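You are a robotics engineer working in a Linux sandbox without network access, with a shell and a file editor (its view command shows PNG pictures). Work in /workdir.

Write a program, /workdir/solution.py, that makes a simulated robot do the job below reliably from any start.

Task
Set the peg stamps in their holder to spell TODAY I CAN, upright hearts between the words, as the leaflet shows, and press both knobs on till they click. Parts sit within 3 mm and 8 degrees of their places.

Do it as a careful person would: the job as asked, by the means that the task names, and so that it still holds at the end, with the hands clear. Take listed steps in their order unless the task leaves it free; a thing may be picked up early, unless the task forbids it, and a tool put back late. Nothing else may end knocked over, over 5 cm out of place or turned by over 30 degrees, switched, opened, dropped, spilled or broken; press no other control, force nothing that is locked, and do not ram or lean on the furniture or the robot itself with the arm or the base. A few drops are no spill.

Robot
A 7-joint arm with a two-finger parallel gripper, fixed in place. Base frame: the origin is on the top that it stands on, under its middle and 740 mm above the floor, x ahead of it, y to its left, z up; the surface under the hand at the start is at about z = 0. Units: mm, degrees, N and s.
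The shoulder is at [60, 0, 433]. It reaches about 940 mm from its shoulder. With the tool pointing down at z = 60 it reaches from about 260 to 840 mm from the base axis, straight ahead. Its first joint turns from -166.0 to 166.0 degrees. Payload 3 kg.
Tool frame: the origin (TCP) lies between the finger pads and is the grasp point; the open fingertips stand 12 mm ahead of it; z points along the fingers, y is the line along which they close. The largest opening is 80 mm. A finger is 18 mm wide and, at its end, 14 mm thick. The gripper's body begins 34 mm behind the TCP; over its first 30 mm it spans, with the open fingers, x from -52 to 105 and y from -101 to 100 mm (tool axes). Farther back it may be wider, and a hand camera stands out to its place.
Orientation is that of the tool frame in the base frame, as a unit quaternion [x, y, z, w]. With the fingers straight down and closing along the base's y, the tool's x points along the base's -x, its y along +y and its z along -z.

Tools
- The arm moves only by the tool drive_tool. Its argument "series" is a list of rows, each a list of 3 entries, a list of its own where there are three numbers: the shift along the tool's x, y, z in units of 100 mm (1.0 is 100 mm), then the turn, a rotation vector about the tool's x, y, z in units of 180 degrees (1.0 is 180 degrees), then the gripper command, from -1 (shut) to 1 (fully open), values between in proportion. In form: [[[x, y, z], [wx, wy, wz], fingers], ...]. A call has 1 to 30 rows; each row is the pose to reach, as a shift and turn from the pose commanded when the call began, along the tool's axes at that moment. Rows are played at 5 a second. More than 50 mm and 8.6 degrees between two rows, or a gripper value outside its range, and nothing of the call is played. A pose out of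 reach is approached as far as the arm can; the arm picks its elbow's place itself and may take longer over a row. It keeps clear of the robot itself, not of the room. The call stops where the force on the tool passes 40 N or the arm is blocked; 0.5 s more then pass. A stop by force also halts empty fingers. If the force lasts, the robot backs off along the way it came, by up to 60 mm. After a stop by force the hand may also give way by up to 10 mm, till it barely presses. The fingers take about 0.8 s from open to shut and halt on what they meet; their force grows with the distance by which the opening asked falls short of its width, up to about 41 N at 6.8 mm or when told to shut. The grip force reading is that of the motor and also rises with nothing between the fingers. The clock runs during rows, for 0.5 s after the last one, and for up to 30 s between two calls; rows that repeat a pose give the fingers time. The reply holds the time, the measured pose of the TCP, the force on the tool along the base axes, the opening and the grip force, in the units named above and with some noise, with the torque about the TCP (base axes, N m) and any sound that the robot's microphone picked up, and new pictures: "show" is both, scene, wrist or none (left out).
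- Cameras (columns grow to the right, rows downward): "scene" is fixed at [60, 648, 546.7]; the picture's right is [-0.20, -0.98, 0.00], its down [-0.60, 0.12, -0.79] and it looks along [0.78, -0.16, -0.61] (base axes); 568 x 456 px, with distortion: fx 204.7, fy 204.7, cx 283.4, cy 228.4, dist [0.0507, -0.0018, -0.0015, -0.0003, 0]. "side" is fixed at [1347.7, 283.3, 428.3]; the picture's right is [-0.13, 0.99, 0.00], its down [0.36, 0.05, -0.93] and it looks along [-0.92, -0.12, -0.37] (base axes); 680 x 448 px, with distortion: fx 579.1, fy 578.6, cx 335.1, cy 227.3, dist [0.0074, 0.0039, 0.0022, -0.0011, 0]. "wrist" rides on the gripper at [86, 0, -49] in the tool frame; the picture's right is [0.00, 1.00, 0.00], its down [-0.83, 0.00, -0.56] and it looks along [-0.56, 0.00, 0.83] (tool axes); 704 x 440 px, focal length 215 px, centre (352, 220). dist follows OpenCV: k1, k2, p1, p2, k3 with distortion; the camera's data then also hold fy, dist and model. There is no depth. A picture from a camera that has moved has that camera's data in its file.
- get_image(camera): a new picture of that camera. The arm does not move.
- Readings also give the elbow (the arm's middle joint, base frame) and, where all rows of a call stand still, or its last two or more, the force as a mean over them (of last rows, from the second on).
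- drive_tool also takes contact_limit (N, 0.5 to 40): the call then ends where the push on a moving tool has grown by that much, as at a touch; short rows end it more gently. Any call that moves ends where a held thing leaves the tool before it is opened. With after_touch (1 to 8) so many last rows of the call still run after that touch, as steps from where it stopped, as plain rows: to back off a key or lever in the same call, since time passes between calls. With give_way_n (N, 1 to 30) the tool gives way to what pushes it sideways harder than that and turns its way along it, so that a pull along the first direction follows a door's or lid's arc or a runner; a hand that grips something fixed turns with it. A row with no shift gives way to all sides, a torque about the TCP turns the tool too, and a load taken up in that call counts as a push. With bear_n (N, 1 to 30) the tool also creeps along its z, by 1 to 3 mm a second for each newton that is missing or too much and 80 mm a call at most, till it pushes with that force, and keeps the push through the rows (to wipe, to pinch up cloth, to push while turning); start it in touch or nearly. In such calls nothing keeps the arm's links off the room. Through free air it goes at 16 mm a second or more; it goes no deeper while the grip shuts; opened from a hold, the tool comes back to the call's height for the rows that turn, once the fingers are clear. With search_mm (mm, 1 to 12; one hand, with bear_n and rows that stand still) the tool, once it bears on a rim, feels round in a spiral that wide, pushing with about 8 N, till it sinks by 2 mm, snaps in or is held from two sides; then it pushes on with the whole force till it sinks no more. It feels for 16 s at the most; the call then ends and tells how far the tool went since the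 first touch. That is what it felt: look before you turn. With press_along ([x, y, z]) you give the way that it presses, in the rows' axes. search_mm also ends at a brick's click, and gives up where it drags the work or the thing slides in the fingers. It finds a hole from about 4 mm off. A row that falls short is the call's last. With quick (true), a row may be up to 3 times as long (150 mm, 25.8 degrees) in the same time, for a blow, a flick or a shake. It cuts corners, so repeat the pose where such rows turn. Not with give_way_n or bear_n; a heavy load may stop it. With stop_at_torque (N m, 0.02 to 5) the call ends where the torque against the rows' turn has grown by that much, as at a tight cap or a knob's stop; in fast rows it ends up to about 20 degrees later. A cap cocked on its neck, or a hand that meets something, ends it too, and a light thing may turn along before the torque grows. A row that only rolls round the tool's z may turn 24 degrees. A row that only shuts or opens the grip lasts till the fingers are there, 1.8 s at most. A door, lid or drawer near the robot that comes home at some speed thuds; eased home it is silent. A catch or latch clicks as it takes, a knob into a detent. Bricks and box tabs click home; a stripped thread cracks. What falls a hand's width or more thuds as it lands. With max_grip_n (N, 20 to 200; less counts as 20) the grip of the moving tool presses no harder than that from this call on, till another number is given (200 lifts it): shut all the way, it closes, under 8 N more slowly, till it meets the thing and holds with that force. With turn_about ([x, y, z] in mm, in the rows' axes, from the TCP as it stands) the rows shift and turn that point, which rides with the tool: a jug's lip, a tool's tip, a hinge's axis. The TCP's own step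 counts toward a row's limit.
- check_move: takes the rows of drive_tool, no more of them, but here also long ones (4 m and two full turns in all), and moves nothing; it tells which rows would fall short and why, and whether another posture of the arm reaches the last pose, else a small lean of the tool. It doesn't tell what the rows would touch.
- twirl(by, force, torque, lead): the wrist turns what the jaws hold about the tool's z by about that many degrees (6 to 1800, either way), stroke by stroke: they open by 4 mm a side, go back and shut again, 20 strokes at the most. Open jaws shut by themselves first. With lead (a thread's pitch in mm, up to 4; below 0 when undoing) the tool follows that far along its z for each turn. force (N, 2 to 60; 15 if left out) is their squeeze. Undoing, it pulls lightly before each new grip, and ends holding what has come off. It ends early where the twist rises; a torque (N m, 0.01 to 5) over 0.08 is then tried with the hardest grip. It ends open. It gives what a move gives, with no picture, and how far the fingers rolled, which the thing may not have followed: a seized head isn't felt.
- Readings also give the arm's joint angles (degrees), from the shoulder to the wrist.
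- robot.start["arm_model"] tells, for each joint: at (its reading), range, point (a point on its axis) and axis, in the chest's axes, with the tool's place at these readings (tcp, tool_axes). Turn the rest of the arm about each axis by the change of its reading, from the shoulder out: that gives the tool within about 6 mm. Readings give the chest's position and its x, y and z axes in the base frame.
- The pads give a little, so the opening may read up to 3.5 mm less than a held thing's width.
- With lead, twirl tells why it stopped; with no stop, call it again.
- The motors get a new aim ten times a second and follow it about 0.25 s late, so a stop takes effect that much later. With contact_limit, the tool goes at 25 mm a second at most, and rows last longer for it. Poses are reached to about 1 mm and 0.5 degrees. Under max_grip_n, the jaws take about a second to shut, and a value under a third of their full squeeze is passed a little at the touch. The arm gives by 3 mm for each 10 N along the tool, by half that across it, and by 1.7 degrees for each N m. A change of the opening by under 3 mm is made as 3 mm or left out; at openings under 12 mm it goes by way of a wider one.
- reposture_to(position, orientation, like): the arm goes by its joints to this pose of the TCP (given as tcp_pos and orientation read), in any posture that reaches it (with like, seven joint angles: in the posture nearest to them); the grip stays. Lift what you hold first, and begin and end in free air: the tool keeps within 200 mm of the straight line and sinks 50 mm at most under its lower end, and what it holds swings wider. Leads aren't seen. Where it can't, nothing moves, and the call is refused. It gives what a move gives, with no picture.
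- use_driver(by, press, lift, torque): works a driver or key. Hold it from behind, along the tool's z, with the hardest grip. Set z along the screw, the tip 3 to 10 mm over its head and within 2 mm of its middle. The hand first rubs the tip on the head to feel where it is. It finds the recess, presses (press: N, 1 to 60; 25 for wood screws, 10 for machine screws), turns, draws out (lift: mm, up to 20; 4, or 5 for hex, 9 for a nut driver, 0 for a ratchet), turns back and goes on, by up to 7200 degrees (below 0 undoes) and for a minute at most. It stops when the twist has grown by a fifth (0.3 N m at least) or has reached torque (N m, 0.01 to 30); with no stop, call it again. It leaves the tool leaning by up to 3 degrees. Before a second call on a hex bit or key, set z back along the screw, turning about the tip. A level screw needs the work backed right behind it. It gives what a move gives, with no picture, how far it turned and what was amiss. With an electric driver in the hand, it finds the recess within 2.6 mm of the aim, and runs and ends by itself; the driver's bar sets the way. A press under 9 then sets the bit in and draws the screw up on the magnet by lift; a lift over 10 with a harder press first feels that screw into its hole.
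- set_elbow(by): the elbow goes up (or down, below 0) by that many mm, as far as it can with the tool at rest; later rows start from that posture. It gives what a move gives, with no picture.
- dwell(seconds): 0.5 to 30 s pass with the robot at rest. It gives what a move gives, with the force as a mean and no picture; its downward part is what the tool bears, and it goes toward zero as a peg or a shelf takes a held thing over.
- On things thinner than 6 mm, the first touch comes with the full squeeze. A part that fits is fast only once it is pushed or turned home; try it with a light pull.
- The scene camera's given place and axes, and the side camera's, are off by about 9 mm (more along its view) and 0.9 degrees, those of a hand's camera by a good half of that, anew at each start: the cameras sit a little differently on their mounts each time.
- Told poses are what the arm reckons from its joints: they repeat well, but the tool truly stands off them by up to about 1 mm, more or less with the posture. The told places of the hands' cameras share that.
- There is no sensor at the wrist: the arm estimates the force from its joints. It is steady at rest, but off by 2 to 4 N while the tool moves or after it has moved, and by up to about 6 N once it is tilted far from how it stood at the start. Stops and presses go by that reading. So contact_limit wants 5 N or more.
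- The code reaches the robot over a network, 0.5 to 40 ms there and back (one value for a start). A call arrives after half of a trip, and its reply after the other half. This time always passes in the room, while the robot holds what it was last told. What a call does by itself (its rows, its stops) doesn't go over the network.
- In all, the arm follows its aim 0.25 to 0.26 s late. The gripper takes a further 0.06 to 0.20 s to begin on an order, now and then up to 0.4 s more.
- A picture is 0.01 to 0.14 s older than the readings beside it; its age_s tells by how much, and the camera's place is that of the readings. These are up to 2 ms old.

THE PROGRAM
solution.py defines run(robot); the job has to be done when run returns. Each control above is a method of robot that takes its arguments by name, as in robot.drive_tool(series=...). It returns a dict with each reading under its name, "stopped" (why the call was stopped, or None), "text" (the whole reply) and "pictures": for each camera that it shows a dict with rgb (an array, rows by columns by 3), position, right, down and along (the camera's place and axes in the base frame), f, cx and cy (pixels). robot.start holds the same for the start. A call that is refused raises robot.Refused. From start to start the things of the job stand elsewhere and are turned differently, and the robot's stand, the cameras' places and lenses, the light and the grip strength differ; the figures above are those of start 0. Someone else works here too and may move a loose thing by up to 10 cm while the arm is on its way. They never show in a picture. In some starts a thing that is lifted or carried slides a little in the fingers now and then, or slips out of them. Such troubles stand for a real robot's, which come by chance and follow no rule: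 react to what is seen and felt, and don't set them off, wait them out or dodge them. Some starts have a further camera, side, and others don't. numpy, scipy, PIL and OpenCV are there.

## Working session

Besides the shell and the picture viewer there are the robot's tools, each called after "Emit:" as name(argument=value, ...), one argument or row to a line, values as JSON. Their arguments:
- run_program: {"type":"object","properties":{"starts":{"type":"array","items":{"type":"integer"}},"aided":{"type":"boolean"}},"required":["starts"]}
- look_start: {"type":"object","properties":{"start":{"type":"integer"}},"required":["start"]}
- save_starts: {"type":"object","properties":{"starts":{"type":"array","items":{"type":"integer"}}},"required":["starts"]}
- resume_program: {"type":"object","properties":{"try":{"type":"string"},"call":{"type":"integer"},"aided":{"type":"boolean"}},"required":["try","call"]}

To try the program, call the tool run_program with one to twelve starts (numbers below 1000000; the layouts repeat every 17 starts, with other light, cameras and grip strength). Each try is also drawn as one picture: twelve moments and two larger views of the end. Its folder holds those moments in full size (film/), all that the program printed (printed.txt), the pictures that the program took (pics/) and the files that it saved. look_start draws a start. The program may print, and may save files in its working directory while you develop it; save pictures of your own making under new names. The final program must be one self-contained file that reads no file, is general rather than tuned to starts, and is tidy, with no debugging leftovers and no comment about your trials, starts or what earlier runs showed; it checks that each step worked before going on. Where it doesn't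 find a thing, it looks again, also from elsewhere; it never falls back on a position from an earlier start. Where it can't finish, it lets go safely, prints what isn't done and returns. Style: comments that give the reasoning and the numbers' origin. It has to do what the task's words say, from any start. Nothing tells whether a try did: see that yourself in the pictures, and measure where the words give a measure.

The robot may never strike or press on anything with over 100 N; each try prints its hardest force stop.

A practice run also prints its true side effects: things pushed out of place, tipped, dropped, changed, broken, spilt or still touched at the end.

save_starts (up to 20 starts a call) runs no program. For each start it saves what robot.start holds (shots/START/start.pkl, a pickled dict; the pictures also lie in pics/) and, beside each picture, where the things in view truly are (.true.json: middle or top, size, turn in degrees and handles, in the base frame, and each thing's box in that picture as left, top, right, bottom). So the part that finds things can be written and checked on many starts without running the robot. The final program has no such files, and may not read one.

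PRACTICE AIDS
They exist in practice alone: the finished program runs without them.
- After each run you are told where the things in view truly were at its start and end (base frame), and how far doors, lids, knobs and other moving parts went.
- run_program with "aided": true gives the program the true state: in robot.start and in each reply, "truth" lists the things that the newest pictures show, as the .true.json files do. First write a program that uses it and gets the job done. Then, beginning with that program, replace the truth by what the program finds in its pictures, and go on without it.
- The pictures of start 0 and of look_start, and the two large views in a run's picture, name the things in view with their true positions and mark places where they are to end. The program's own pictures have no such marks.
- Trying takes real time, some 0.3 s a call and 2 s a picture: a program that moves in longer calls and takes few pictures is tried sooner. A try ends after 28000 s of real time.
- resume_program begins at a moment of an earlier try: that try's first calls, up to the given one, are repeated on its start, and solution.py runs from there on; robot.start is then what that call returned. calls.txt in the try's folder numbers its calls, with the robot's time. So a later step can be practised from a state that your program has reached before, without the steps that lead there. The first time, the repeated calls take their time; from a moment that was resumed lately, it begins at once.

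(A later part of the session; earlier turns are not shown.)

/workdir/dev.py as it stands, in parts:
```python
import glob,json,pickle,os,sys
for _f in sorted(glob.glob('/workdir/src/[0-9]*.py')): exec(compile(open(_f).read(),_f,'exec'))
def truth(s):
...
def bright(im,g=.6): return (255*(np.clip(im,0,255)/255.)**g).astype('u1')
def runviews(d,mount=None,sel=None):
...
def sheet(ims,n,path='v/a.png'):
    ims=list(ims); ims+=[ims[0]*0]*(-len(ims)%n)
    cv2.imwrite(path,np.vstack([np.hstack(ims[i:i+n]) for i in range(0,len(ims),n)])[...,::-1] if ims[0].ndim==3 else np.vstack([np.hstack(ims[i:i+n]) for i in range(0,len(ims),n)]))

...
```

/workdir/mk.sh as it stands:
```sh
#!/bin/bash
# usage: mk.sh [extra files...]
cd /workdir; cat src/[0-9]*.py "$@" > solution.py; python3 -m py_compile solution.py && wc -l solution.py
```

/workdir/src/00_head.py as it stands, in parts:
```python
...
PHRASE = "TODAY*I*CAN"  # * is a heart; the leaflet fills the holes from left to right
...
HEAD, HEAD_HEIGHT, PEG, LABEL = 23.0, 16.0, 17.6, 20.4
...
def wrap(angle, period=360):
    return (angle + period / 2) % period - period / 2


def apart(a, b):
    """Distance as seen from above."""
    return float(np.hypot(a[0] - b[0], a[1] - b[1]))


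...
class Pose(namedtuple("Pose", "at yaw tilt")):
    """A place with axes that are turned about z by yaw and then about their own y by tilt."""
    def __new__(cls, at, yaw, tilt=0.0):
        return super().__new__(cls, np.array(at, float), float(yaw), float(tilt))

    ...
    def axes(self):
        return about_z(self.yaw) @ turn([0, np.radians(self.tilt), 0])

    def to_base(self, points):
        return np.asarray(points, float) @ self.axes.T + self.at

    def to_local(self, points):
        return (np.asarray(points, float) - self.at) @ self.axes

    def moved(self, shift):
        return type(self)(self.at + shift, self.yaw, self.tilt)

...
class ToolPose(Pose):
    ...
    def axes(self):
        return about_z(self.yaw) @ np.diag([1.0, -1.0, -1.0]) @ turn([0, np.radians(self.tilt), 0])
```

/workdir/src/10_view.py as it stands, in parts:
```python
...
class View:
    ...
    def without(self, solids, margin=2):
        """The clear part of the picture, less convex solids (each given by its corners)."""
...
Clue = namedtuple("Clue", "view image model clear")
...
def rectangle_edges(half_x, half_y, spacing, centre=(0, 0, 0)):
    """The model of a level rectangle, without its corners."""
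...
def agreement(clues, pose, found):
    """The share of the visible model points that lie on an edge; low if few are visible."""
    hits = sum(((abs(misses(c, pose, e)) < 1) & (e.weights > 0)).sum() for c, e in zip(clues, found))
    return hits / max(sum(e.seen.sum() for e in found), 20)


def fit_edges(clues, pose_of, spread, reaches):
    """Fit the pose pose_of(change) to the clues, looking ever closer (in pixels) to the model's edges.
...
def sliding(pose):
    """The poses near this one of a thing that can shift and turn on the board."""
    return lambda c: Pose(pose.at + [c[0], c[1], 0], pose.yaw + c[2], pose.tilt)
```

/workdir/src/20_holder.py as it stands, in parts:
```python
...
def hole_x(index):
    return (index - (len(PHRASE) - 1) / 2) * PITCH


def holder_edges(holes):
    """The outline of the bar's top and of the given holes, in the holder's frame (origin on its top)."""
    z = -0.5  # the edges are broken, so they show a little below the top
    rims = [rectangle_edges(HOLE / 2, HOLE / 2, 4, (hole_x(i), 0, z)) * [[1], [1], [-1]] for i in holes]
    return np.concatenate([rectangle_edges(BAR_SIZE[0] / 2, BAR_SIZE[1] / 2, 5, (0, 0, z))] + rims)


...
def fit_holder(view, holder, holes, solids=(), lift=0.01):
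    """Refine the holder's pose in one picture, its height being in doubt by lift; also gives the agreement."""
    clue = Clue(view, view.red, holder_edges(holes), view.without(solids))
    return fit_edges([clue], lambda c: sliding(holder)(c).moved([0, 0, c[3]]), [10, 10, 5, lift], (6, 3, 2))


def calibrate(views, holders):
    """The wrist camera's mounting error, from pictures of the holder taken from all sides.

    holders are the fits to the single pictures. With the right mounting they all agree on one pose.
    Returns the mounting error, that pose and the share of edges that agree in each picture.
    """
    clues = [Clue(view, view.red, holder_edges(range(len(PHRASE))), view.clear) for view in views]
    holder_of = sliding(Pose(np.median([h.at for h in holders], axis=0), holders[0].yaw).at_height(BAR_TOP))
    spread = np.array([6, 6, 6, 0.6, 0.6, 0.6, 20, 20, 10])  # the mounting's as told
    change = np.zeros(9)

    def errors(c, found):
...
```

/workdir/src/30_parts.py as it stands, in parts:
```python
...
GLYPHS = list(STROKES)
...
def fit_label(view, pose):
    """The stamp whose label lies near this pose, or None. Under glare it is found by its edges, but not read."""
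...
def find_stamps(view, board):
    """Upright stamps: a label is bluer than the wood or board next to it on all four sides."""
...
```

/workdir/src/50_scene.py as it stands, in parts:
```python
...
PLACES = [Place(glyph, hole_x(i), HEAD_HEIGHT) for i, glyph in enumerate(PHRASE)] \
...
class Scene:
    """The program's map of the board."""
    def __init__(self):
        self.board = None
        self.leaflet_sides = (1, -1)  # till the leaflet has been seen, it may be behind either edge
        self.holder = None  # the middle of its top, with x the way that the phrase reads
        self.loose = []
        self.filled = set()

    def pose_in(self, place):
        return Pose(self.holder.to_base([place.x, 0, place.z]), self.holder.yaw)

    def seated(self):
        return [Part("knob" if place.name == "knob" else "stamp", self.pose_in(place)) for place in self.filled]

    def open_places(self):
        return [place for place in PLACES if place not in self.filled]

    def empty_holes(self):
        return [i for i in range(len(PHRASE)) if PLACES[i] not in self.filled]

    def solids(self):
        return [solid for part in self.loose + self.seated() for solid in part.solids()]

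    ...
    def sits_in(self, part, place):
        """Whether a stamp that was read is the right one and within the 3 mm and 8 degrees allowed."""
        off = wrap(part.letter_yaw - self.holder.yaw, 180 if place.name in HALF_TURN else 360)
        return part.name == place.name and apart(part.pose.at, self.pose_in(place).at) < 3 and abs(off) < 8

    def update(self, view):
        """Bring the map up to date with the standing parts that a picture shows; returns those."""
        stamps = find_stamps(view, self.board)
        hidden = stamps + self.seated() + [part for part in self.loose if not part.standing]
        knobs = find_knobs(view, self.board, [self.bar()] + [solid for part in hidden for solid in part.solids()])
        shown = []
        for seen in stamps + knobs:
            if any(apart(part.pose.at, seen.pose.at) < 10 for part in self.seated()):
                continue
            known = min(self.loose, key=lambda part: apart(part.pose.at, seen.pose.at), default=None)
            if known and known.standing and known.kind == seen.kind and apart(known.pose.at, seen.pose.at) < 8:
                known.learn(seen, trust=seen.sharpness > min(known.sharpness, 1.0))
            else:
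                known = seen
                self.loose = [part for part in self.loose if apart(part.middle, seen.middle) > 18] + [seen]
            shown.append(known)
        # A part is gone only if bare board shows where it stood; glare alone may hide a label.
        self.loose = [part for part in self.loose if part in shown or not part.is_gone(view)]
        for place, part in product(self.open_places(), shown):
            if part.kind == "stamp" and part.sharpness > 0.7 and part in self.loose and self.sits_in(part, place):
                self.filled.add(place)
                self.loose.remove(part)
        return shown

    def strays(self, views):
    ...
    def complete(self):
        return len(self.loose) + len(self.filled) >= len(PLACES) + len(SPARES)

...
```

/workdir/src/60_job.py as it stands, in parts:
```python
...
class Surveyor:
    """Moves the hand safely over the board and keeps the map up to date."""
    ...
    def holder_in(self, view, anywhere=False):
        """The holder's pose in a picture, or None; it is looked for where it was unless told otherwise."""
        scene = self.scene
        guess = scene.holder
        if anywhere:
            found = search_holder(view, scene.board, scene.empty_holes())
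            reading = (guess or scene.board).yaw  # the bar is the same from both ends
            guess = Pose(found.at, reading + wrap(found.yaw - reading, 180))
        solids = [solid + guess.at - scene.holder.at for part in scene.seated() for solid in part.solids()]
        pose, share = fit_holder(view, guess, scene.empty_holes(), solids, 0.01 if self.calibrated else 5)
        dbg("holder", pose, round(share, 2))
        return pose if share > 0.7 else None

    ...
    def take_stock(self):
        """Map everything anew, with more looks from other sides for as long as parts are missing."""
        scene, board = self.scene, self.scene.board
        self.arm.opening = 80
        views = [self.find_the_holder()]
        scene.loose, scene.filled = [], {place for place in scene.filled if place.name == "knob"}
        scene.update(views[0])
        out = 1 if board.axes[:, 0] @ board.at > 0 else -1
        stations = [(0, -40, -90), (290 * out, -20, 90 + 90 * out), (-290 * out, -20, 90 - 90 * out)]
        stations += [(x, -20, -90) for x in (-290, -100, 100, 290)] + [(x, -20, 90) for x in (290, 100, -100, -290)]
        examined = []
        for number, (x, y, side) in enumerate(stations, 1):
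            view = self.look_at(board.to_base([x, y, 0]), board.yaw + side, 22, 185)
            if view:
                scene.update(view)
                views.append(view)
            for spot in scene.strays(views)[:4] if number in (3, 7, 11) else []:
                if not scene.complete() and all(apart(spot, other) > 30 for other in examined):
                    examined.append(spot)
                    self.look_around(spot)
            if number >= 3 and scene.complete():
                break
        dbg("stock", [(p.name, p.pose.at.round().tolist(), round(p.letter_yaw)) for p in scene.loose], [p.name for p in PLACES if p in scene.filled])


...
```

```bash
cd /workdir && for s in 5 2; do grep -n "seat Place(name='knob'" runs/010_start$s/log.txt; awk '/name=.knob/{f=1} f' runs/010_start$s/log.txt | cut -c1-330 | head -60; done
```

```text
372:seat Place(name='knob', x=-162.0, z=31.0) short 8.7 [-0.04 -0.53  8.71]
396:seat Place(name='knob', x=162.0, z=31.0) short 1.7 [0.32 0.1  1.71]
seat Place(name='knob', x=-162.0, z=31.0) short 8.7 [-0.04 -0.53  8.71]
  mv t331 [669.4 203.6  58. ] 180.3 -0.3 err [-0.2 -0.6 -7.4] F [0.3, 1.8, 0.0] gap 27.4 27.9 q [18, 52, 0, 100, -1, 26, 19] {'bear_n': 10, 'search_mm': 4, 'press_along': [0.0059938983202604485, -0.0, 0.9999820364301182]} stopped in row 6: it sank and bears again, or is held from two sides;  {'the tool went since the first touch
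searched 1.3 [-0.24 -1.13  1.31]
  mv t333 [669.2 203.   41.2] 180.3 -1.1 err [0.3 0.3 8. ] F [-1.5, 1.6, -1.4] gap 27.4 28.1 q [18, 53, 0, 100, -1, 26, 19] {'contact_limit': 18} stopped in row 8: the force on the tool changed by as much as was aske {'heard': 'snap'}
  mv t334 [669.5 203.3  49.2] 180.2 -1.3 err [0.5 0.3 0.5] F [-0.4, 2.0, 0.5] gap 37.2 0.1 q [18, 53, 0, 100, -1, 26, 19]   
  mv t335 [669.5 203.3  80. ] 180.2 -1.3 err [0.2 0.2 0.5] F [-0.4, 1.8, 0.8] gap 37.2 0.1 q [18, 48, 0, 102, -1, 28, 19]   
pick knob Pose(at=array([433.77, 308.14,  37.  ]), yaw=-4.567143648729736, tilt=0.0) Grasp(turn=210, tilt=0) True
  mv t337 [433.8 308.1  80. ] 205.4 0.0 err [ 0.1 -0.1  1.2] F [-1.8, 0.6, -1.3] gap 41.4 0.1 q [35, 34, 3, 136, -9, 11, 21]   
  pic 61
knob? [433.68 308.16  37.  ] 0.95 1.3
  mv t339 [433.7 308.2  57. ] 213.7 0.0 err [0.3 0.3 0.6] F [0.5, 0.8, -1.1] gap 41.4 0.2 q [34, 38, 3, 134, -13, 8, 15]   
  mv t341 [433.7 308.2  33. ] 213.7 0.0 err [ 0.4 -0.1  0.3] F [-0.6, 2.2, -0.7] gap 41.4 0.0 q [35, 42, 2, 132, -13, 6, 16] {'contact_limit': 8}  
  mv t342 [433.7 308.2  33. ] 213.7 0.0 err [ 0.4 -0.2  1.2] F [0.0, 1.7, -0.1] gap 27.4 28.4 q [35, 42, 2, 132, -13, 6, 16]   
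  pic 62
  true held holder knob [-0.18 -0.06  0.5 ] yaw 3 tilt 0 exp 0
held [ 0.51  0.07 -0.29] -0.5 0.92
  mv t343 [433.7 308.2  80. ] 213.7 0.0 err [0.1 0.  0.6] F [-1.2, 2.7, 0.0] gap 27.4 27.8 q [33, 34, 4, 135, -12, 11, 15]   
  mv t345 [345.6 201.   95.2] 180.6 -0.2 err [ 0.2 -0.7  0.8] F [-1.1, 1.2, -0.2] gap 27.4 27.4 q [35, 23, 0, 160, 0, -4, 35]   
  pic 63
  true held holder knob [-0.42  0.3  -0.3 ] yaw 3 tilt 0 exp 0
held [ 0.04 -0.17 -0.95] -1.2 0.9
holder Pose(at=array([507.62, 201.4 ,  21.99]), yaw=180.39081546927596, tilt=0.0) 0.99
  mv t346 [345.9 200.3  68.2] 180.4 -0.2 err [ 0.6 -0.5  0.9] F [0.8, 0.9, -1.3] gap 27.4 28.1 q [35, 30, 0, 158, 0, -8, 34]   
  mv t349 [345.9 200.3  46.2] 180.4 -0.2 err [0.3 0.1 5.7] F [-1.5, 2.5, 0.6] gap 27.4 27.7 q [35, 34, 0, 156, 0, -10, 34] {'contact_limit': 6} stopped in row 11: the force on the tool changed by as much as was ask 
seat Place(name='knob', x=162.0, z=31.0) short 1.7 [0.32 0.1  1.71]
  mv t351 [346.2 200.4  42.5] 180.7 -0.3 err [-0.5  0.   7.7] F [-2.1, 1.8, 0.4] gap 27.4 27.7 q [36, 34, 0, 156, 0, -10, 34] {'contact_limit': 18} stopped in row 6: the force on the tool changed by as much as was aske {'heard': 'snap'}
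  mv t352 [345.7 200.4  50.2] 180.7 -0.3 err [ 0.9 -0.2 -0.1] F [-1.1, 1.0, -1.2] gap 37.2 0.1 q [35, 34, 0, 156, 0, -10, 34]   
  mv t352 [345.7 200.4  80.2] 180.7 -0.3 err [ 0.5 -0.6  0.4] F [-1.3, 2.2, 0.5] gap 37.2 0.1 q [36, 27, 0, 159, 0, -6, 34]   
  mv t355 [478.5 245.6 146.6] 255.7 -0.1 err [ 1.1 -1.3  0.3] F [-1.0, 0.6, -0.4] gap 79.8 0.1 q [8, 24, 18, 138, -21, 20, -30]   
  straighten [  8.  24.  18. 138. -21.  20. -30.] [ 29.  23.   1. 139.  -0.  18. -45.] [-0.2 -0.2 -0.3]
  mv t358 [505.1 254.6 159.8] 270.7 0.0 err [-0.2  0.2  0.1] F [0.6, 0.5, -0.1] gap 79.8 0.1 q [25, 24, 4, 134, -4, 23, -58]   
  pic 64
holder Pose(at=array([495.71, 201.78,  22.  ]), yaw=180.39059464050368, tilt=0.0) 0.95
knob? [687.47 205.03  37.  ] 0.62 1.0
  mv t363 [523.1 264.7 144.2] 193.2 0.0 err [ 0.3 -0.4 -0.2] F [-0.3, 1.9, -1.2] gap 79.8 0.0 q [42, 29, -11, 129, 14, 24, 7]   
  mv t365 [541.2 274.7 128.5] 115.7 0.0 err [ 0.4  0.7 -0. ] F [-0.7, 1.4, -1.2] gap 79.8 0.0 q [57, 36, -25, 123, 32, 28, 72]   
  straighten [ 57.  36. -25. 123.  32.  28.  72.] [ 30.  32.  -1. 124.   1.  23.  93.] [ 0.1 -0.1  0.1]
  pic 65
  mv t371 [811.6 266.7 128.5] 180.7 0.0 err [-0.6 -0.1 -0.4] F [-1.2, 2.3, -0.5] gap 79.8 0.1 q [16, 77, 9, 38, -10, 65, 22]   
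  pic 66
  mv t374 [571.6 263.8 128.5] 251.1 0.0 err [-0.4 -0.1  0.4] F [0.3, 0.8, -1.3] gap 79.8 0.0 q [2, 38, 23, 119, -30, 29, -24]   
  straighten [  2.  38.  23. 119. -30.  29. -24.] [ 26.  35.   2. 120.  -2.  26. -43.] [ 0.1  0.1 -0. ]
  mv t379 [331.6 260.8 128.5] 321.6 0.0 err [-0.1 -0.1  0.8] F [-1.7, 0.7, -0.9] gap 79.8 0.1 q [27, 18, 10, 157, -28, 6, -77]   
  straighten [ 27.  18.  10. 157. -28.   6. -77.] [ 42.  17.   1. 158.  -2.   5. -96.] [-0.2 -0.3 -0.3]
  mv t382 [198.3 259.2 128.5] 360.7 0.0 err [-0.2  0.2  0.5] F [-0.6, 1.3, -1.2] gap 79.8 0.1 q [62, 12, -6, 171, -18, -4, -106]   
  pic 67
stock [('I', [482.0, 202.0, 37.0], 180), ('*', [507.0, 202.0, 37.0], 180), ('*', [457.0, 202.0, 37.0], 181), ('T', [633.0, 203.0, 37.0], 181), ('Y', [532.0, 202.0, 37.0], 180), ('A', [558.0, 202.0, 37.0], 180), ('O', [608.0, 203.0, 37.0], 180), ('N', [381.0, 200.0, 37.0], 181), ('A', [406.0, 200.0, 37.0], 181), ('C', [431.0, 200
TROUBLE there is no way to take hold of the O
  mv t386 [453.9 255.4 154.6] 285.7 0.0 err [ 0.3  0.1 -0.1] F [-0.2, 1.4, 0.0] gap 79.8 0.1 q [39, 20, -5, 142, 6, 19, -77]   
  mv t387 [505.1 254.6 159.8] 270.7 0.0 err [ 0.1 -0.2 -0.1] F [-0.5, 1.4, -1.7] gap 79.8 0.1 q [39, 24, -8, 134, 8, 23, -67]   
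  pic 68
holder Pose(at=array([494.99, 201.8 ,  22.  ]), yaw=180.41989023437267, tilt=0.0) 0.47
  mv t390 [523.6 227.2 159.8] 193.2 0.0 err [ 0.  -0.3  0.1] F [-0.3, 2.5, -0.3] gap 79.8 0.0 q [52, 26, -23, 132, 24, 25, -4]   
  straighten [ 52.  26. -23. 132.  24.  25.  -4.] [ 26.  24.   0. 133.  -0.  23.  13.] [ 0.   0.1 -0.2]
  mv t395 [542.1 199.8 159.8] 115.7 0.0 err [0.2 0.1 0.4] F [0.3, 1.8, -0.5] gap 79.8 0.0 q [39, 25, -15, 132, 15, 25, 76]   
  straighten [ 39.  25. -15. 132.  15.  25.  76.] [ 23.  24.  -1. 132.   1.  24.  86.] [0.  0.  0.1]
  pic 69
holder Pose(at=array([474.78, 201.61,  22.  ]), yaw=180.41931913011163, tilt=0.0) 0.44
  mv t400 [473.6 226.6 159.8] 193.2 0.0 err [ 0.1 -0.4 -0.3] F [-0.5, 1.8, -0.7] gap 79.8 0.0 q [13, 20, 14, 142, -15, 19, 26]   
  straighten [ 13.  20.  14. 142. -15.  19.  26.] [ 28.  19.   0. 142.  -0.  19.  16.] [ 0.  -0.1  0.1]
381:seat Place(name='knob', x=-162.0, z=31.0) short 10.3 [ 1.25  1.45 10.29]
406:seat Place(name='knob', x=162.0, z=31.0) short 1.2 [ 1.09 -0.03  1.19]
seat Place(name='knob', x=-162.0, z=31.0) short 10.3 [ 1.25  1.45 10.29]
  mv t346 [702.1 125.   59.8] 178.3 -0.2 err [-1.2 -2.1 -8.9] F [-0.4, -0.7, 1.8] gap 27.3 28.6 q [4, 54, 7, 96, -12, 30, 20] {'bear_n': 10, 'search_mm': 4, 'press_along': [0.003999084216911031, -0.0, 0.999992003630742]} stopped in row 6: it sank and bears again, or is held from two sides;  {'the tool went since the first touch'
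searched 1.4 [ 0.05 -0.65  1.39]
  mv t348 [700.9 122.9  41.5] 178.3 -0.2 err [0.6 0.4 9.7] F [-0.3, -0.2, 0.8] gap 27.3 29.9 q [4, 54, 7, 96, -12, 30, 20] {'contact_limit': 18} stopped in row 7: the force on the tool changed by as much as was aske 
  mv t350 [701.5 123.3  39.4] 178.3 -0.2 err [-0.7 -0.1 10.2] F [-0.9, -0.4, 1.7] gap 27.3 28.7 q [4, 54, 7, 96, -12, 30, 20] {'contact_limit': 26} stopped in row 9: the force on the tool changed by as much as was aske {'heard': 'snap'}
  mv t352 [700.8 123.2  49.6] 178.3 -0.3 err [ 0.   0.  -0.1] F [0.9, -0.2, 0.5] gap 37.3 0.1 q [4, 55, 7, 96, -12, 30, 20]   
  mv t352 [700.8 123.2  80. ] 178.3 -0.3 err [ 0.5 -0.1 -0.8] F [0.9, -0.2, -0.4] gap 37.3 0.2 q [4, 50, 7, 99, -12, 31, 20]   
pick knob Pose(at=array([482.97, 255.99,  37.  ]), yaw=-0.9683487092594165, tilt=0.0) Grasp(turn=195, tilt=0) True
  mv t355 [483. 256.  80.] 194.0 0.0 err [ 0.4  0.  -0.4] F [1.5, -0.1, -0.9] gap 41.3 0.2 q [22, 35, 7, 133, -18, 13, 31]   
  pic 65
knob? [483.45 255.84  37.  ] 1.0 1.2
  mv t356 [483.5 255.8  57. ] 193.8 0.0 err [ 0.4  0.1 -0.4] F [0.0, 0.0, 0.0] gap 41.3 0.1 q [23, 39, 5, 131, -19, 11, 32]   
  mv t358 [483.5 255.8  33. ] 193.8 0.0 err [0.2 0.1 0. ] F [-0.4, -0.5, -0.3] gap 41.3 0.1 q [24, 43, 4, 129, -19, 9, 32] {'contact_limit': 8}  
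  mv t359 [483.5 255.8  33. ] 193.8 0.0 err [ 0.2  0.1 -0.1] F [-0.3, -0.4, -0.2] gap 27.3 29.0 q [24, 43, 4, 129, -19, 9, 32]   
  pic 66
  true held holder knob [ 1.38 -0.5   0.5 ] yaw -16 tilt 0 exp 0
held [ 1.12 -0.23 -0.65] 0.2 0.93
  mv t360 [483.5 255.8  80. ] 193.8 0.0 err [ 0.3  0.3 -0.8] F [1.5, 0.5, -1.2] gap 27.3 28.8 q [22, 35, 7, 133, -18, 13, 31]   
  mv t362 [377.  133.8  93.9] 178.2 0.2 err [-0.2  0.1 -0.1] F [1.9, 1.2, -0.9] gap 27.3 29.4 q [21, 24, -2, 160, -16, -3, 37]   
  pic 67
  true held holder knob [ 1.51 -0.04  0.59] yaw -11 tilt 1 exp 0
held [ 0.89  0.02 -0.52] -1.1 1.0
holder Pose(at=array([538.27, 129.73,  22.01]), yaw=178.1239414332362, tilt=0.0) 0.99
  mv t363 [376.6 135.   66.9] 178.1 0.2 err [ 0.7 -0.4  0.4] F [0.7, -0.5, -0.1] gap 27.3 28.6 q [23, 30, -4, 158, -16, -7, 37]   
  mv t366 [376.6 135.   44.9] 178.1 0.2 err [ 1.1 -0.   5.2] F [1.1, -0.6, 2.5] gap 27.3 29.1 q [24, 34, -4, 156, -15, -10, 37] {'contact_limit': 6} stopped in row 11: the force on the tool changed by as much as was ask 
seat Place(name='knob', x=162.0, z=31.0) short 1.2 [ 1.09 -0.03  1.19]
  mv t367 [377.7 135.   40.7] 178.2 0.3 err [-0.1 -0.2  8. ] F [1.5, -0.4, -1.1] gap 27.3 28.2 q [23, 34, -4, 156, -15, -10, 37] {'contact_limit': 18} stopped in row 6: the force on the tool changed by as much as was aske {'heard': 'snap'}
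  mv t368 [377.6 134.8  48.7] 178.2 0.3 err [ 0.   0.  -0.1] F [1.2, 0.5, -1.4] gap 37.3 0.0 q [25, 34, -5, 156, -15, -10, 37]   
  mv t369 [377.6 134.8  80. ] 178.2 0.3 err [-0.8 -0.2  0.2] F [1.4, -0.3, -1.6] gap 37.3 0.0 q [23, 27, -4, 159, -15, -6, 37]   
  mv t372 [514.  169.1 146.5] 253.0 0.1 err [-0.8  0.2  0.8] F [0.1, -0.7, -1.1] gap 80.0 0.1 q [-8, 25, 24, 138, -29, 22, -32]   
  straighten [ -8.  25.  24. 138. -29.  22. -32.] [ 19.  23.   1. 139.  -2.  18. -51.] [-0.1  0.1 -0.2]
  mv t375 [541.3 176.  159.8] 267.9 0.0 err [-0.4 -0.3  0.4] F [-0.8, -1.1, -1.0] gap 80.0 0.1 q [15, 24, 4, 134, -5, 23, -64]   
  pic 68
holder Pose(at=array([545.83, 129.22,  22.  ]), yaw=178.14697965508356, tilt=0.0) 0.97
  mv t379 [559.8 185.2 144.2] 190.4 0.0 err [-0.6 -0.4  0.1] F [0.2, -0.4, 0.0] gap 80.0 0.2 q [32, 28, -11, 129, 13, 24, 1]   
  mv t382 [578.3 194.4 128.5] 112.9 0.0 err [0.2 0.  0.1] F [0.0, -0.4, -1.2] gap 80.0 0.1 q [46, 36, -23, 123, 31, 27, 66]   
  straighten [ 46.  36. -23. 123.  31.  27.  66.] [ 22.  32.  -1. 124.   1.  23.  86.] [-0.   0.1 -0.4]
  pic 69
  mv t387 [826.8 175.2 149.8] 170.7 -13.3 err [ 0.  -1.3 -0.1] F [-0.9, 1.6, -0.7] gap 80.0 0.1 q [10, 59, 5, 72, -15, 37, 32]   
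  mv t388 [857.9 172.9 152.5] 177.9 -15.0 err [ 0.3  0.2 -0.2] F [0.5, 0.5, -0.2] gap 80.0 0.0 q [8, 65, 7, 61, -15, 40, 23]   
  pic 70
  mv t391 [610.4 181.9 152.5] 248.4 -15.0 err [-0.3 -0.5  0.8] F [0.7, 0.0, 0.4] gap 80.0 0.0 q [-23, 39, 35, 125, -29, 17, -36]   
  straighten [-23.  39.  35. 125. -29.  17. -36.] [  2.  32.  15. 126.  16.  15. -69.] [-0.1 -0.1 -0.1]
  mv t396 [362.9 190.9 152.5] 318.8 -15.0 err [-0.5 -0.5 -0.1] F [1.1, -1.0, -0.3] gap 80.0 0.1 q [-20, 16, 45, 159, 10, 16, -124]   
  straighten [ -20.   16.   45.  159.   10.   16. -124.] [  22.   11.   10.  157.   37.   21. -143.] [-0.1 -0.4  0.3]
  mv t401 [225.4 195.9 152.5] 357.9 -15.0 err [-0.1 -0.3 -0.2] F [2.4, -0.7, -0.5] gap 80.0 0.0 q [28, 2, 22, 172, 36, 19, -162]   
  straighten [  28.    2.   22.  172.   36.   19. -162.] [  46.    2.    6.  171.   37.   20. -163.] [ 0.2 -0.1 -0.2]
  pic 71
stock [('Y', [563.0, 129.0, 37.0], 178), ('A', [588.0, 128.0, 37.0], 178), ('*', [540.0, 130.0, 37.0], 178), ('I', [514.0, 130.0, 37.0], 178), ('D', [613.0, 127.0, 37.0], 179), ('T', [665.0, 126.0, 37.0], 180), ('O', [638.0, 126.0, 37.0], 178), ('*', [488.0, 131.0, 37.0], 179), ('A', [438.0, 132.0, 37.0], 178), ('N', [414.0, 133
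TROUBLE there is no way to take hold of the T
  mv t407 [436.  182.6 157.4] 297.9 -5.0 err [ 0.8 -0.1 -0.2] F [-1.3, -0.9, -0.3] gap 80.0 0.2 q [45, 16, -15, 150, 31, 18, -118]   
  straighten [  45.   16.  -15.  150.   31.   18. -118.] [  21.   15.    5.  151.   14.   15. -105.] [-0.1 -0.1  0.2]
  mv t411 [541.3 176.  159.8] 267.9 0.0 err [-0.2 -0.2 -0.4] F [1.1, 0.2, -0.8] gap 80.0 0.0 q [30, 24, -8, 134, 8, 23, -74]   
  pic 72
holder Pose(at=array([509.86, 130.61,  22.  ]), yaw=178.1564150273609, tilt=0.0) 0.46
  mv t414 [540.4 151.3 159.8] 197.5 0.0 err [-0.3  0.1  0.2] F [0.9, -0.5, -0.3] gap 80.0 0.0 q [42, 25, -22, 135, 23, 24, -16]   
  straighten [ 42.  25. -22. 135.  23.  24. -16.] [ 17.  22.   0. 136.  -0.  22.   0.] [-0.2 -0.4 -0.1]
  mv t418 [539.5 126.5 159.8] 127.0 0.0 err [0.6 0.1 0.3] F [1.6, 0.8, -0.4] gap 80.0 0.1 q [30, 22, -13, 137, 13, 22, 58]   
  straighten [ 30.  22. -13. 137.  13.  22.  58.] [ 16.  22.  -1. 137.   0.  21.  68.] [-0.4 -0.4 -0. ]
  mv t421 [539.  112.8 159.8] 87.9 0.0 err [ 0.1 -0.1 -0.3] F [1.7, 2.3, 0.8] gap 80.0 0.0 q [23, 22, -8, 138, 9, 21, 99]   
```

View /workdir/runs/010_start5/film.png

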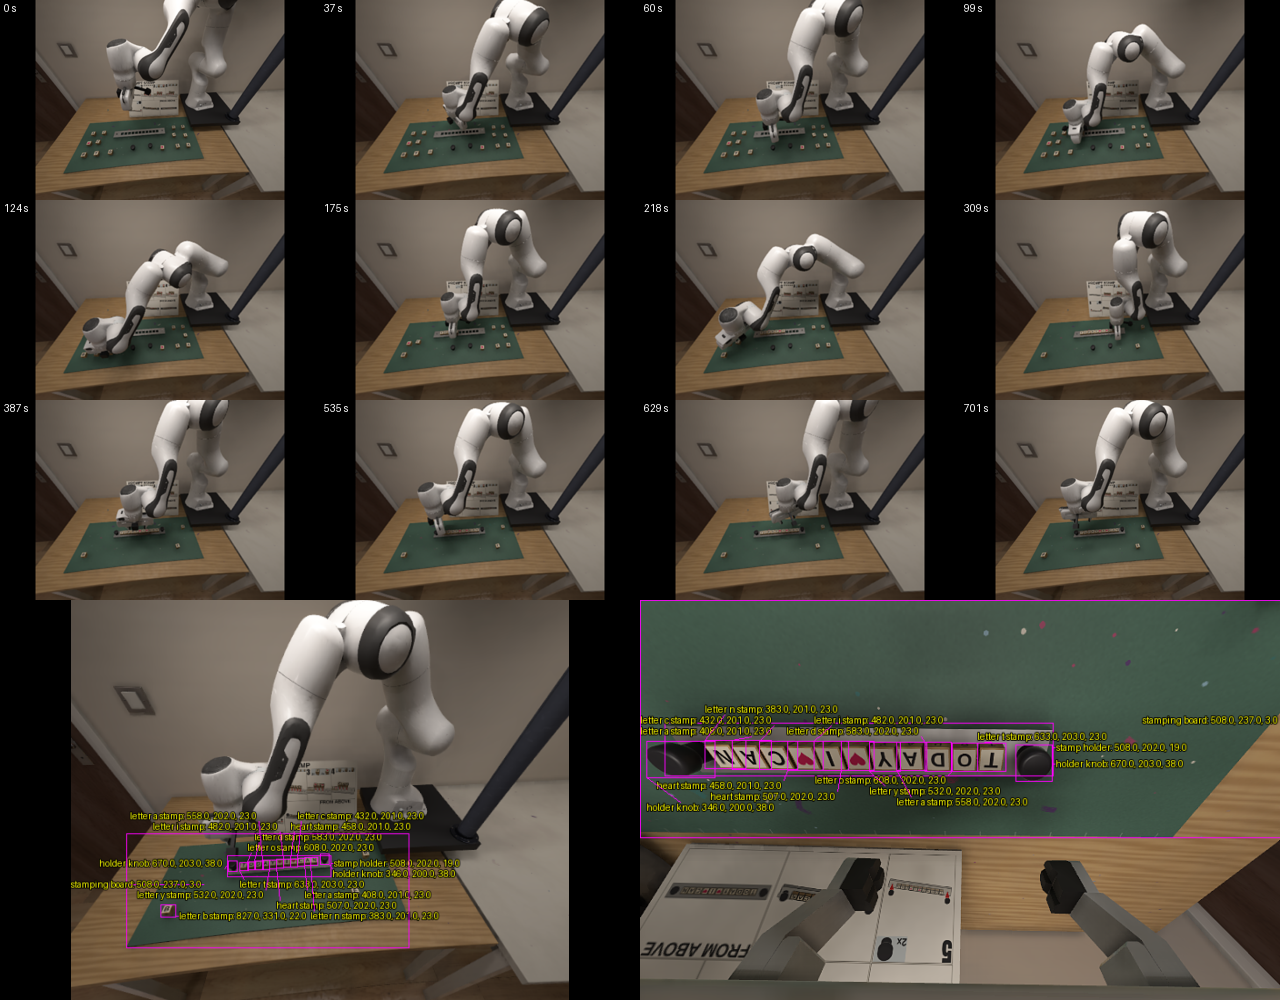

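```bash
cd /workdir && cat > ed.py <<'E'
def sub(path,old,new,cnt=1):
    s=open(path).read()
    assert s.count(old)>=1,(path,old)
    assert cnt!=1 or s.count(old)==1,(path,old,s.count(old))
    open(path,'w').write(s.replace(old,new))
HD,VW,HO,P,A,S,J=['/workdir/src/'+n+'.py' for n in '00_head 10_view 20_holder 30_parts 40_arm 50_scene 60_job'.split()]
E
python3 - <<'E'
from ed import *
sub(HO,'''    """Refine the holder's pose in one picture, its height being in doubt by lift; also gives the agreement."""
    clue = Clue(view, view.red, holder_edges(holes), view.without(solids))
    return fit_edges([clue], lambda c: sliding(holder)(c).moved([0, 0, c[3]]), [10, 10, 5, lift], (6, 3, 2))
''','''    """Refine the holder's pose in one picture, its height being in doubt by lift; also gives the agreement."""
    clues = [Clue(view, view.red, holder_edges(holes), view.without(solids))]
    if not holes:  # then only the labels tell where it lies along its length
        labels = [rectangle_edges(LABEL / 2, LABEL / 2, 5, (hole_x(i), 0, HEAD_HEIGHT)) for i in range(len(PHRASE))]
        clues.append(Clue(view, view.blue, np.concatenate(labels), view.clear))
    return fit_edges(clues, lambda c: sliding(holder)(c).moved([0, 0, c[3]]), [10, 10, 5, lift], (6, 3, 2))


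def slid_under(holder, stamps):
    """The holder moved along its length to where three or more of the stamps sit in their own holes."""
    places = [(stamp.name, *holder.to_local(stamp.pose.at)[:2]) for stamp in stamps]
    shifts = np.array([x - hole_x(i) for (name, x, y), (i, glyph) in product(places, enumerate(PHRASE))
                       if name == glyph and abs(y) < 8])
    agreeing = max((shifts[abs(shifts - shift) < 3] for shift in shifts), key=len, default=[])
    return holder.moved(np.median(agreeing) * holder.axes[:, 0]) if len(agreeing) >= 3 else holder
''')
sub(J,'''            guess = Pose(found.at, reading + wrap(found.yaw - reading, 180))
''','''            guess = Pose(found.at, reading + wrap(found.yaw - reading, 180))
            if scene.filled:
                guess = slid_under(guess, find_stamps(view, scene.board))
''')
sub(J,'''        solids = [solid + guess.at - scene.holder.at for part in scene.seated() for solid in part.solids()]
''','''        solids = [guess.to_base(scene.holder.to_local(solid)) for part in scene.seated() for solid in part.solids()]
''')
sub(J,'''        scene.loose, scene.filled = [], {place for place in scene.filled if place.name == "knob"}
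''','''        scene.loose, scene.unchecked = [], {place for place in scene.filled if place.name != "knob"}
''')
sub(J,'''            if number >= 3 and scene.complete():
                break
''','''            if number >= 3 and scene.complete() and not scene.unchecked:
                break
        scene.filled -= scene.unchecked
''')
sub(S,'''        self.filled = set()
''','''        self.filled = set()
        self.unchecked = set()  # filled places whose stamps are still to be read again
''')
sub(S,'''            if any(apart(part.pose.at, seen.pose.at) < 10 for part in self.seated()):
                continue
''','''            self.unchecked = {place for place in self.unchecked if not self.sits_in(seen, place)}
            if any(apart(part.pose.at, seen.pose.at) < 10 for part in self.seated()):
                continue
''')
E
cat > t16.py <<'E'
from dev import *
for d,ids in (('010_start5',range(64,72)),('010_start2',range(68,76))):
    V=runviews(d,sel=ids)
    H0=Pose(*V[ids[0]].rec['holder'])
    for i in ids:
        v=V[i]; s=Surveyor.__new__(Surveyor); s.scene=Scene(); s.scene.board=Pose(*v.rec['board']); s.scene.holder=H0; s.scene.filled=set(PLACES); s.calibrated=True
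        h=s.holder_in(v,True); h2=s.holder_in(v)
        print(d,i,h and (h.at-H0.at,round(h.yaw-H0.yaw,2)),h2 and (h2.at-H0.at))
        if h:
            s.scene.holder=h; s.scene.unchecked=set(PLACES[:11]); s.scene.update(v); print('   unchecked',[p.name for p in s.scene.unchecked],[(p.name,p.pose.at) for p in s.scene.loose])
E
python3 t16.py; ./mk.sh dbg.py
```

```text
010_start5 64 (array([-0.23,  0.45,  0.01]), 0.0) [-0.22  0.45 -0.  ]
   unchecked ['A', 'C', 'D', 'N'] []
010_start5 65 (array([-0.81,  0.39,  0.01]), 0.07) [-0.83  0.41  0.  ]
   unchecked [] []
010_start5 66 None None
010_start5 67 None None
010_start5 68 (array([-0.16,  0.48,  0.01]), 0.03) [-0.18  0.48 -0.  ]
   unchecked ['A', 'C', 'D', 'N'] []
010_start5 69 (array([-0.58,  0.44,  0.01]), 0.03) [-0.57  0.46 -0.  ]
   unchecked ['C', 'A'] []
010_start5 70 (array([-0.22,  0.32,  0.01]), -0.01) [-0.22  0.32 -0.  ]
   unchecked ['I', '*', '*'] [('R', array([187.53, 184.34,  37.  ])), ('E', array([256.48, 324.9 ,  37.  ]))]
010_start5 71 (array([-0.58,  0.23,  0.01]), 0.02) [-0.57  0.22 -0.  ]
   unchecked ['C'] []
010_start2 68 (array([ 0.7 , -0.32, -0.01]), 0.03) [ 0.68 -0.32  0.  ]
   unchecked ['A', 'C', 'O', 'N'] []
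010_start2 69 (array([ 0.9 , -0.11, -0.01]), -0.14) [ 0.94 -0.1  -0.  ]
   unchecked ['T'] []
010_start2 70 None None
010_start2 71 None None
010_start2 72 (array([ 0.71, -0.08, -0.01]), 0.04) [ 0.7  -0.09 -0.  ]
   unchecked ['A', 'C', 'N', '*'] []
010_start2 73 (array([ 0.56, -0.37, -0.01]), -0.06) [ 0.57 -0.36 -0.  ]
   unchecked ['I', 'C', 'O', 'D', 'A'] []
010_start2 74 (array([ 0.62, -0.  , -0.01]), 0.02) [ 0.61 -0.   -0.  ]
   unchecked ['I', 'Y', '*'] [('R', array([218.87, 125.19,  37.  ])), ('E', array([293.07, 262.53,  37.  ]))]
010_start2 75 (array([ 0.35,  0.13, -0.01]), -0.06) [0.36 0.16 0.  ]
   unchecked ['I', 'D', '*', '*', 'Y'] [('R', array([219.15, 125.61,  37.  ]))]
1717 solution.py
```

```bash
cd /workdir && cat > t16.py <<'E'
from dev import *
ims=[]
for d,ids in (('010_start5',[64,69]),('010_start2',[68,73])):
    V=runviews(d,sel=ids)
    for i in ids:
        v=V[i]; s=Surveyor.__new__(Surveyor); s.scene=Scene(); s.scene.board=Pose(*v.rec['board']); s.scene.holder=Pose(*V[ids[0]].rec['holder']); s.scene.filled=set(PLACES); s.calibrated=True
        h=s.scene.holder=s.holder_in(v,True)
        print(d,i,[(p.name,h.to_local(p.pose.at)[:2].round(1).tolist()) for p in find_stamps(v,s.scene.board)])
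        print('   ',[(pl.name,f and (f.name,s.scene.sits_in(f,pl) if f.name in GLYPHS else None)) for pl in PLACES[:11] for f in [fit_label(v,s.scene.pose_in(pl))]])
        ims.append(bright(v.rgb,.8))
sheet(ims,2)
E
python3 t16.py
```

```text
010_start5 64 [('I', [25.4, -0.0]), ('*', [0.2, -0.3]), ('*', [49.9, -0.0]), ('T', [-125.9, -0.4]), ('Y', [-25.1, 0.1]), ('A', [-50.5, -0.3]), ('O', [-101.0, -0.0])]
    [('T', ('T', np.True_)), ('O', ('O', np.True_)), ('D', ('D', np.True_)), ('A', ('A', np.True_)), ('Y', ('Y', np.True_)), ('*', ('*', np.True_)), ('I', ('I', np.True_)), ('*', ('*', np.True_)), ('C', ('C', np.True_)), ('A', ('A', np.True_)), ('N', ('N', np.True_))]
010_start5 69 [('T', [-125.2, 0.0]), ('O', [-101.2, 0.5]), ('*', [49.9, 0.6]), ('N', [125.3, -0.1]), ('*', [0.1, 0.2]), ('A', [100.9, 0.3]), ('D', [-76.4, 0.4]), ('I', [25.3, 0.6]), ('Y', [-24.7, 0.5])]
    [('T', ('T', np.True_)), ('O', ('O', np.True_)), ('D', ('D', np.True_)), ('A', ('A', np.True_)), ('Y', ('Y', np.True_)), ('*', ('*', np.True_)), ('I', ('I', np.True_)), ('*', ('*', np.True_)), ('C', ('C', np.True_)), ('A', ('A', np.True_)), ('N', ('N', np.True_))]
010_start2 68 [('Y', [-24.0, -0.4]), ('A', [-49.0, 0.3]), ('*', [-0.6, -0.6]), ('I', [25.2, -0.1]), ('D', [-74.0, -0.0]), ('T', [-126.3, -0.5]), ('D', [-99.0, 0.2]), ('*', [50.7, -0.2])]
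    [('T', ('T', np.True_)), ('O', ('O', np.True_)), ('D', ('D', np.True_)), ('A', ('A', np.True_)), ('Y', ('Y', np.True_)), ('*', ('*', np.True_)), ('I', ('I', np.True_)), ('*', ('*', np.True_)), ('C', ('C', np.True_)), ('A', ('A', np.True_)), ('N', ('N', np.True_))]
010_start2 73 [('T', [-126.4, 0.1]), ('Y', [-24.0, 0.2]), ('*', [-0.1, 0.0]), ('*', [49.8, 0.2]), ('N', [124.9, 0.4]), ('A', [101.2, 0.3])]
    [('T', ('T', np.True_)), ('O', None), ('D', None), ('A', None), ('Y', ('Y', np.True_)), ('*', ('*', np.True_)), ('I', ('I', np.True_)), ('*', ('*', np.True_)), ('C', ('C', np.True_)), ('A', ('A', np.True_)), ('N', ('N', np.True_))]
```

View /workdir/v/a.png

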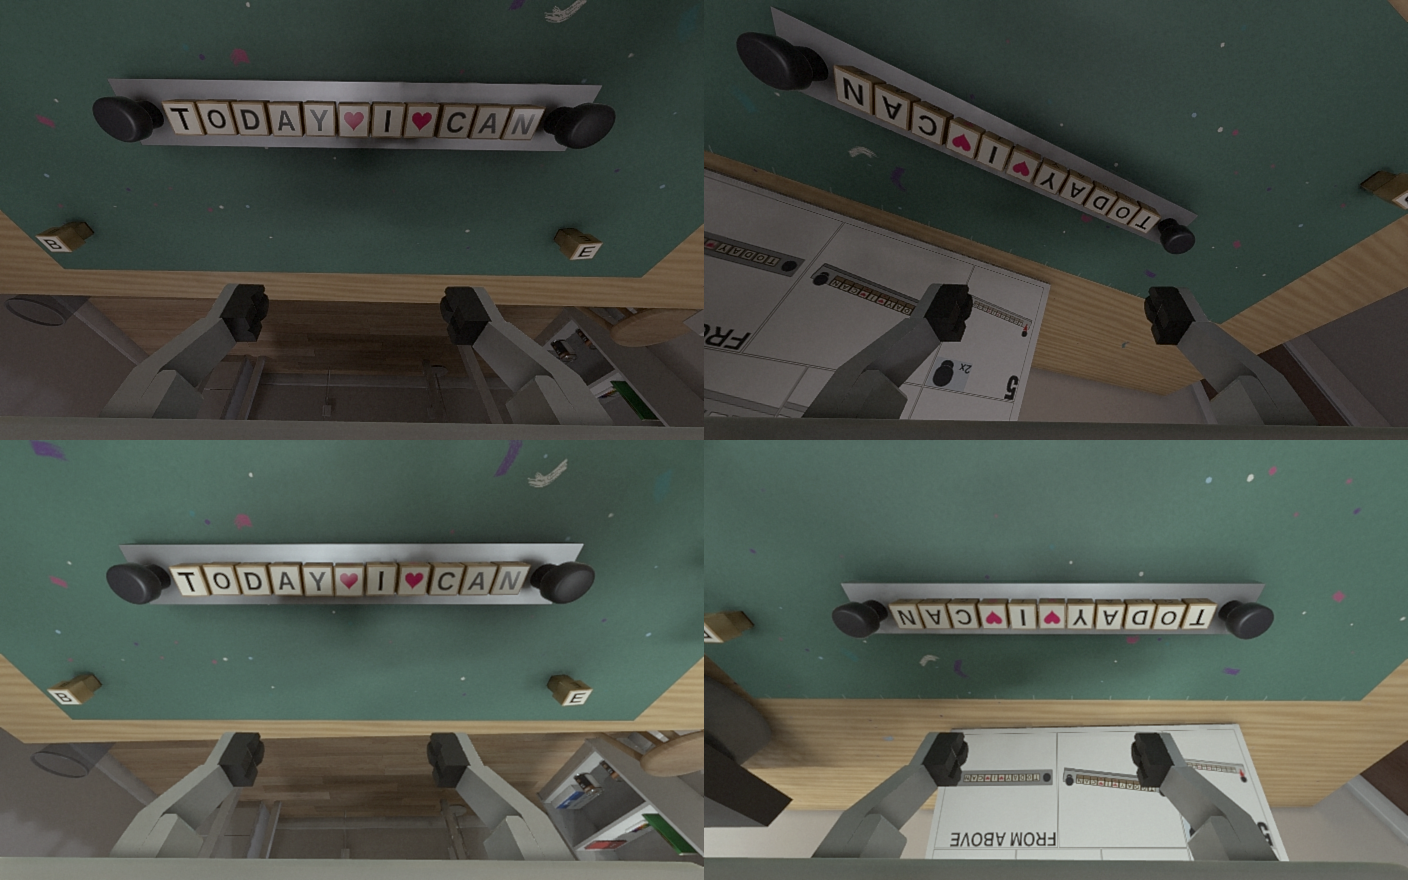

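```bash
cd /workdir && python3 - <<'E'
from ed import *
sub(S,'''            self.unchecked = {place for place in self.unchecked if not self.sits_in(seen, place)}
''','')
sub(S,'''        for place, part in product(self.open_places(), shown):
            if part.kind == "stamp" and part.sharpness > 0.7 and part in self.loose and self.sits_in(part, place):
                self.filled.add(place)
                self.loose.remove(part)
        return shown
''','''        return shown
''')
sub(S,'''    def update(self, view):
        """Bring the map up to date with the standing parts that a picture shows; returns those."""
''','''    def read_holder(self, view):
        """Note which holes are seen to hold their own stamps."""
        for place in self.unchecked | {PLACES[i] for i in self.empty_holes()}:
            seen = fit_label(view, self.pose_in(place))
            if seen and seen.sharpness > 0.6 and self.sits_in(seen, place):
                self.filled.add(place)
                self.unchecked.discard(place)
                self.loose = [part for part in self.loose if apart(part.middle, seen.middle) > 10]

    def update(self, view):
        """Bring the map up to date with the standing parts that a picture shows; returns the loose ones."""
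        self.read_holder(view)
''')
E
./mk.sh dbg.py
```

```text
1722 solution.py
```

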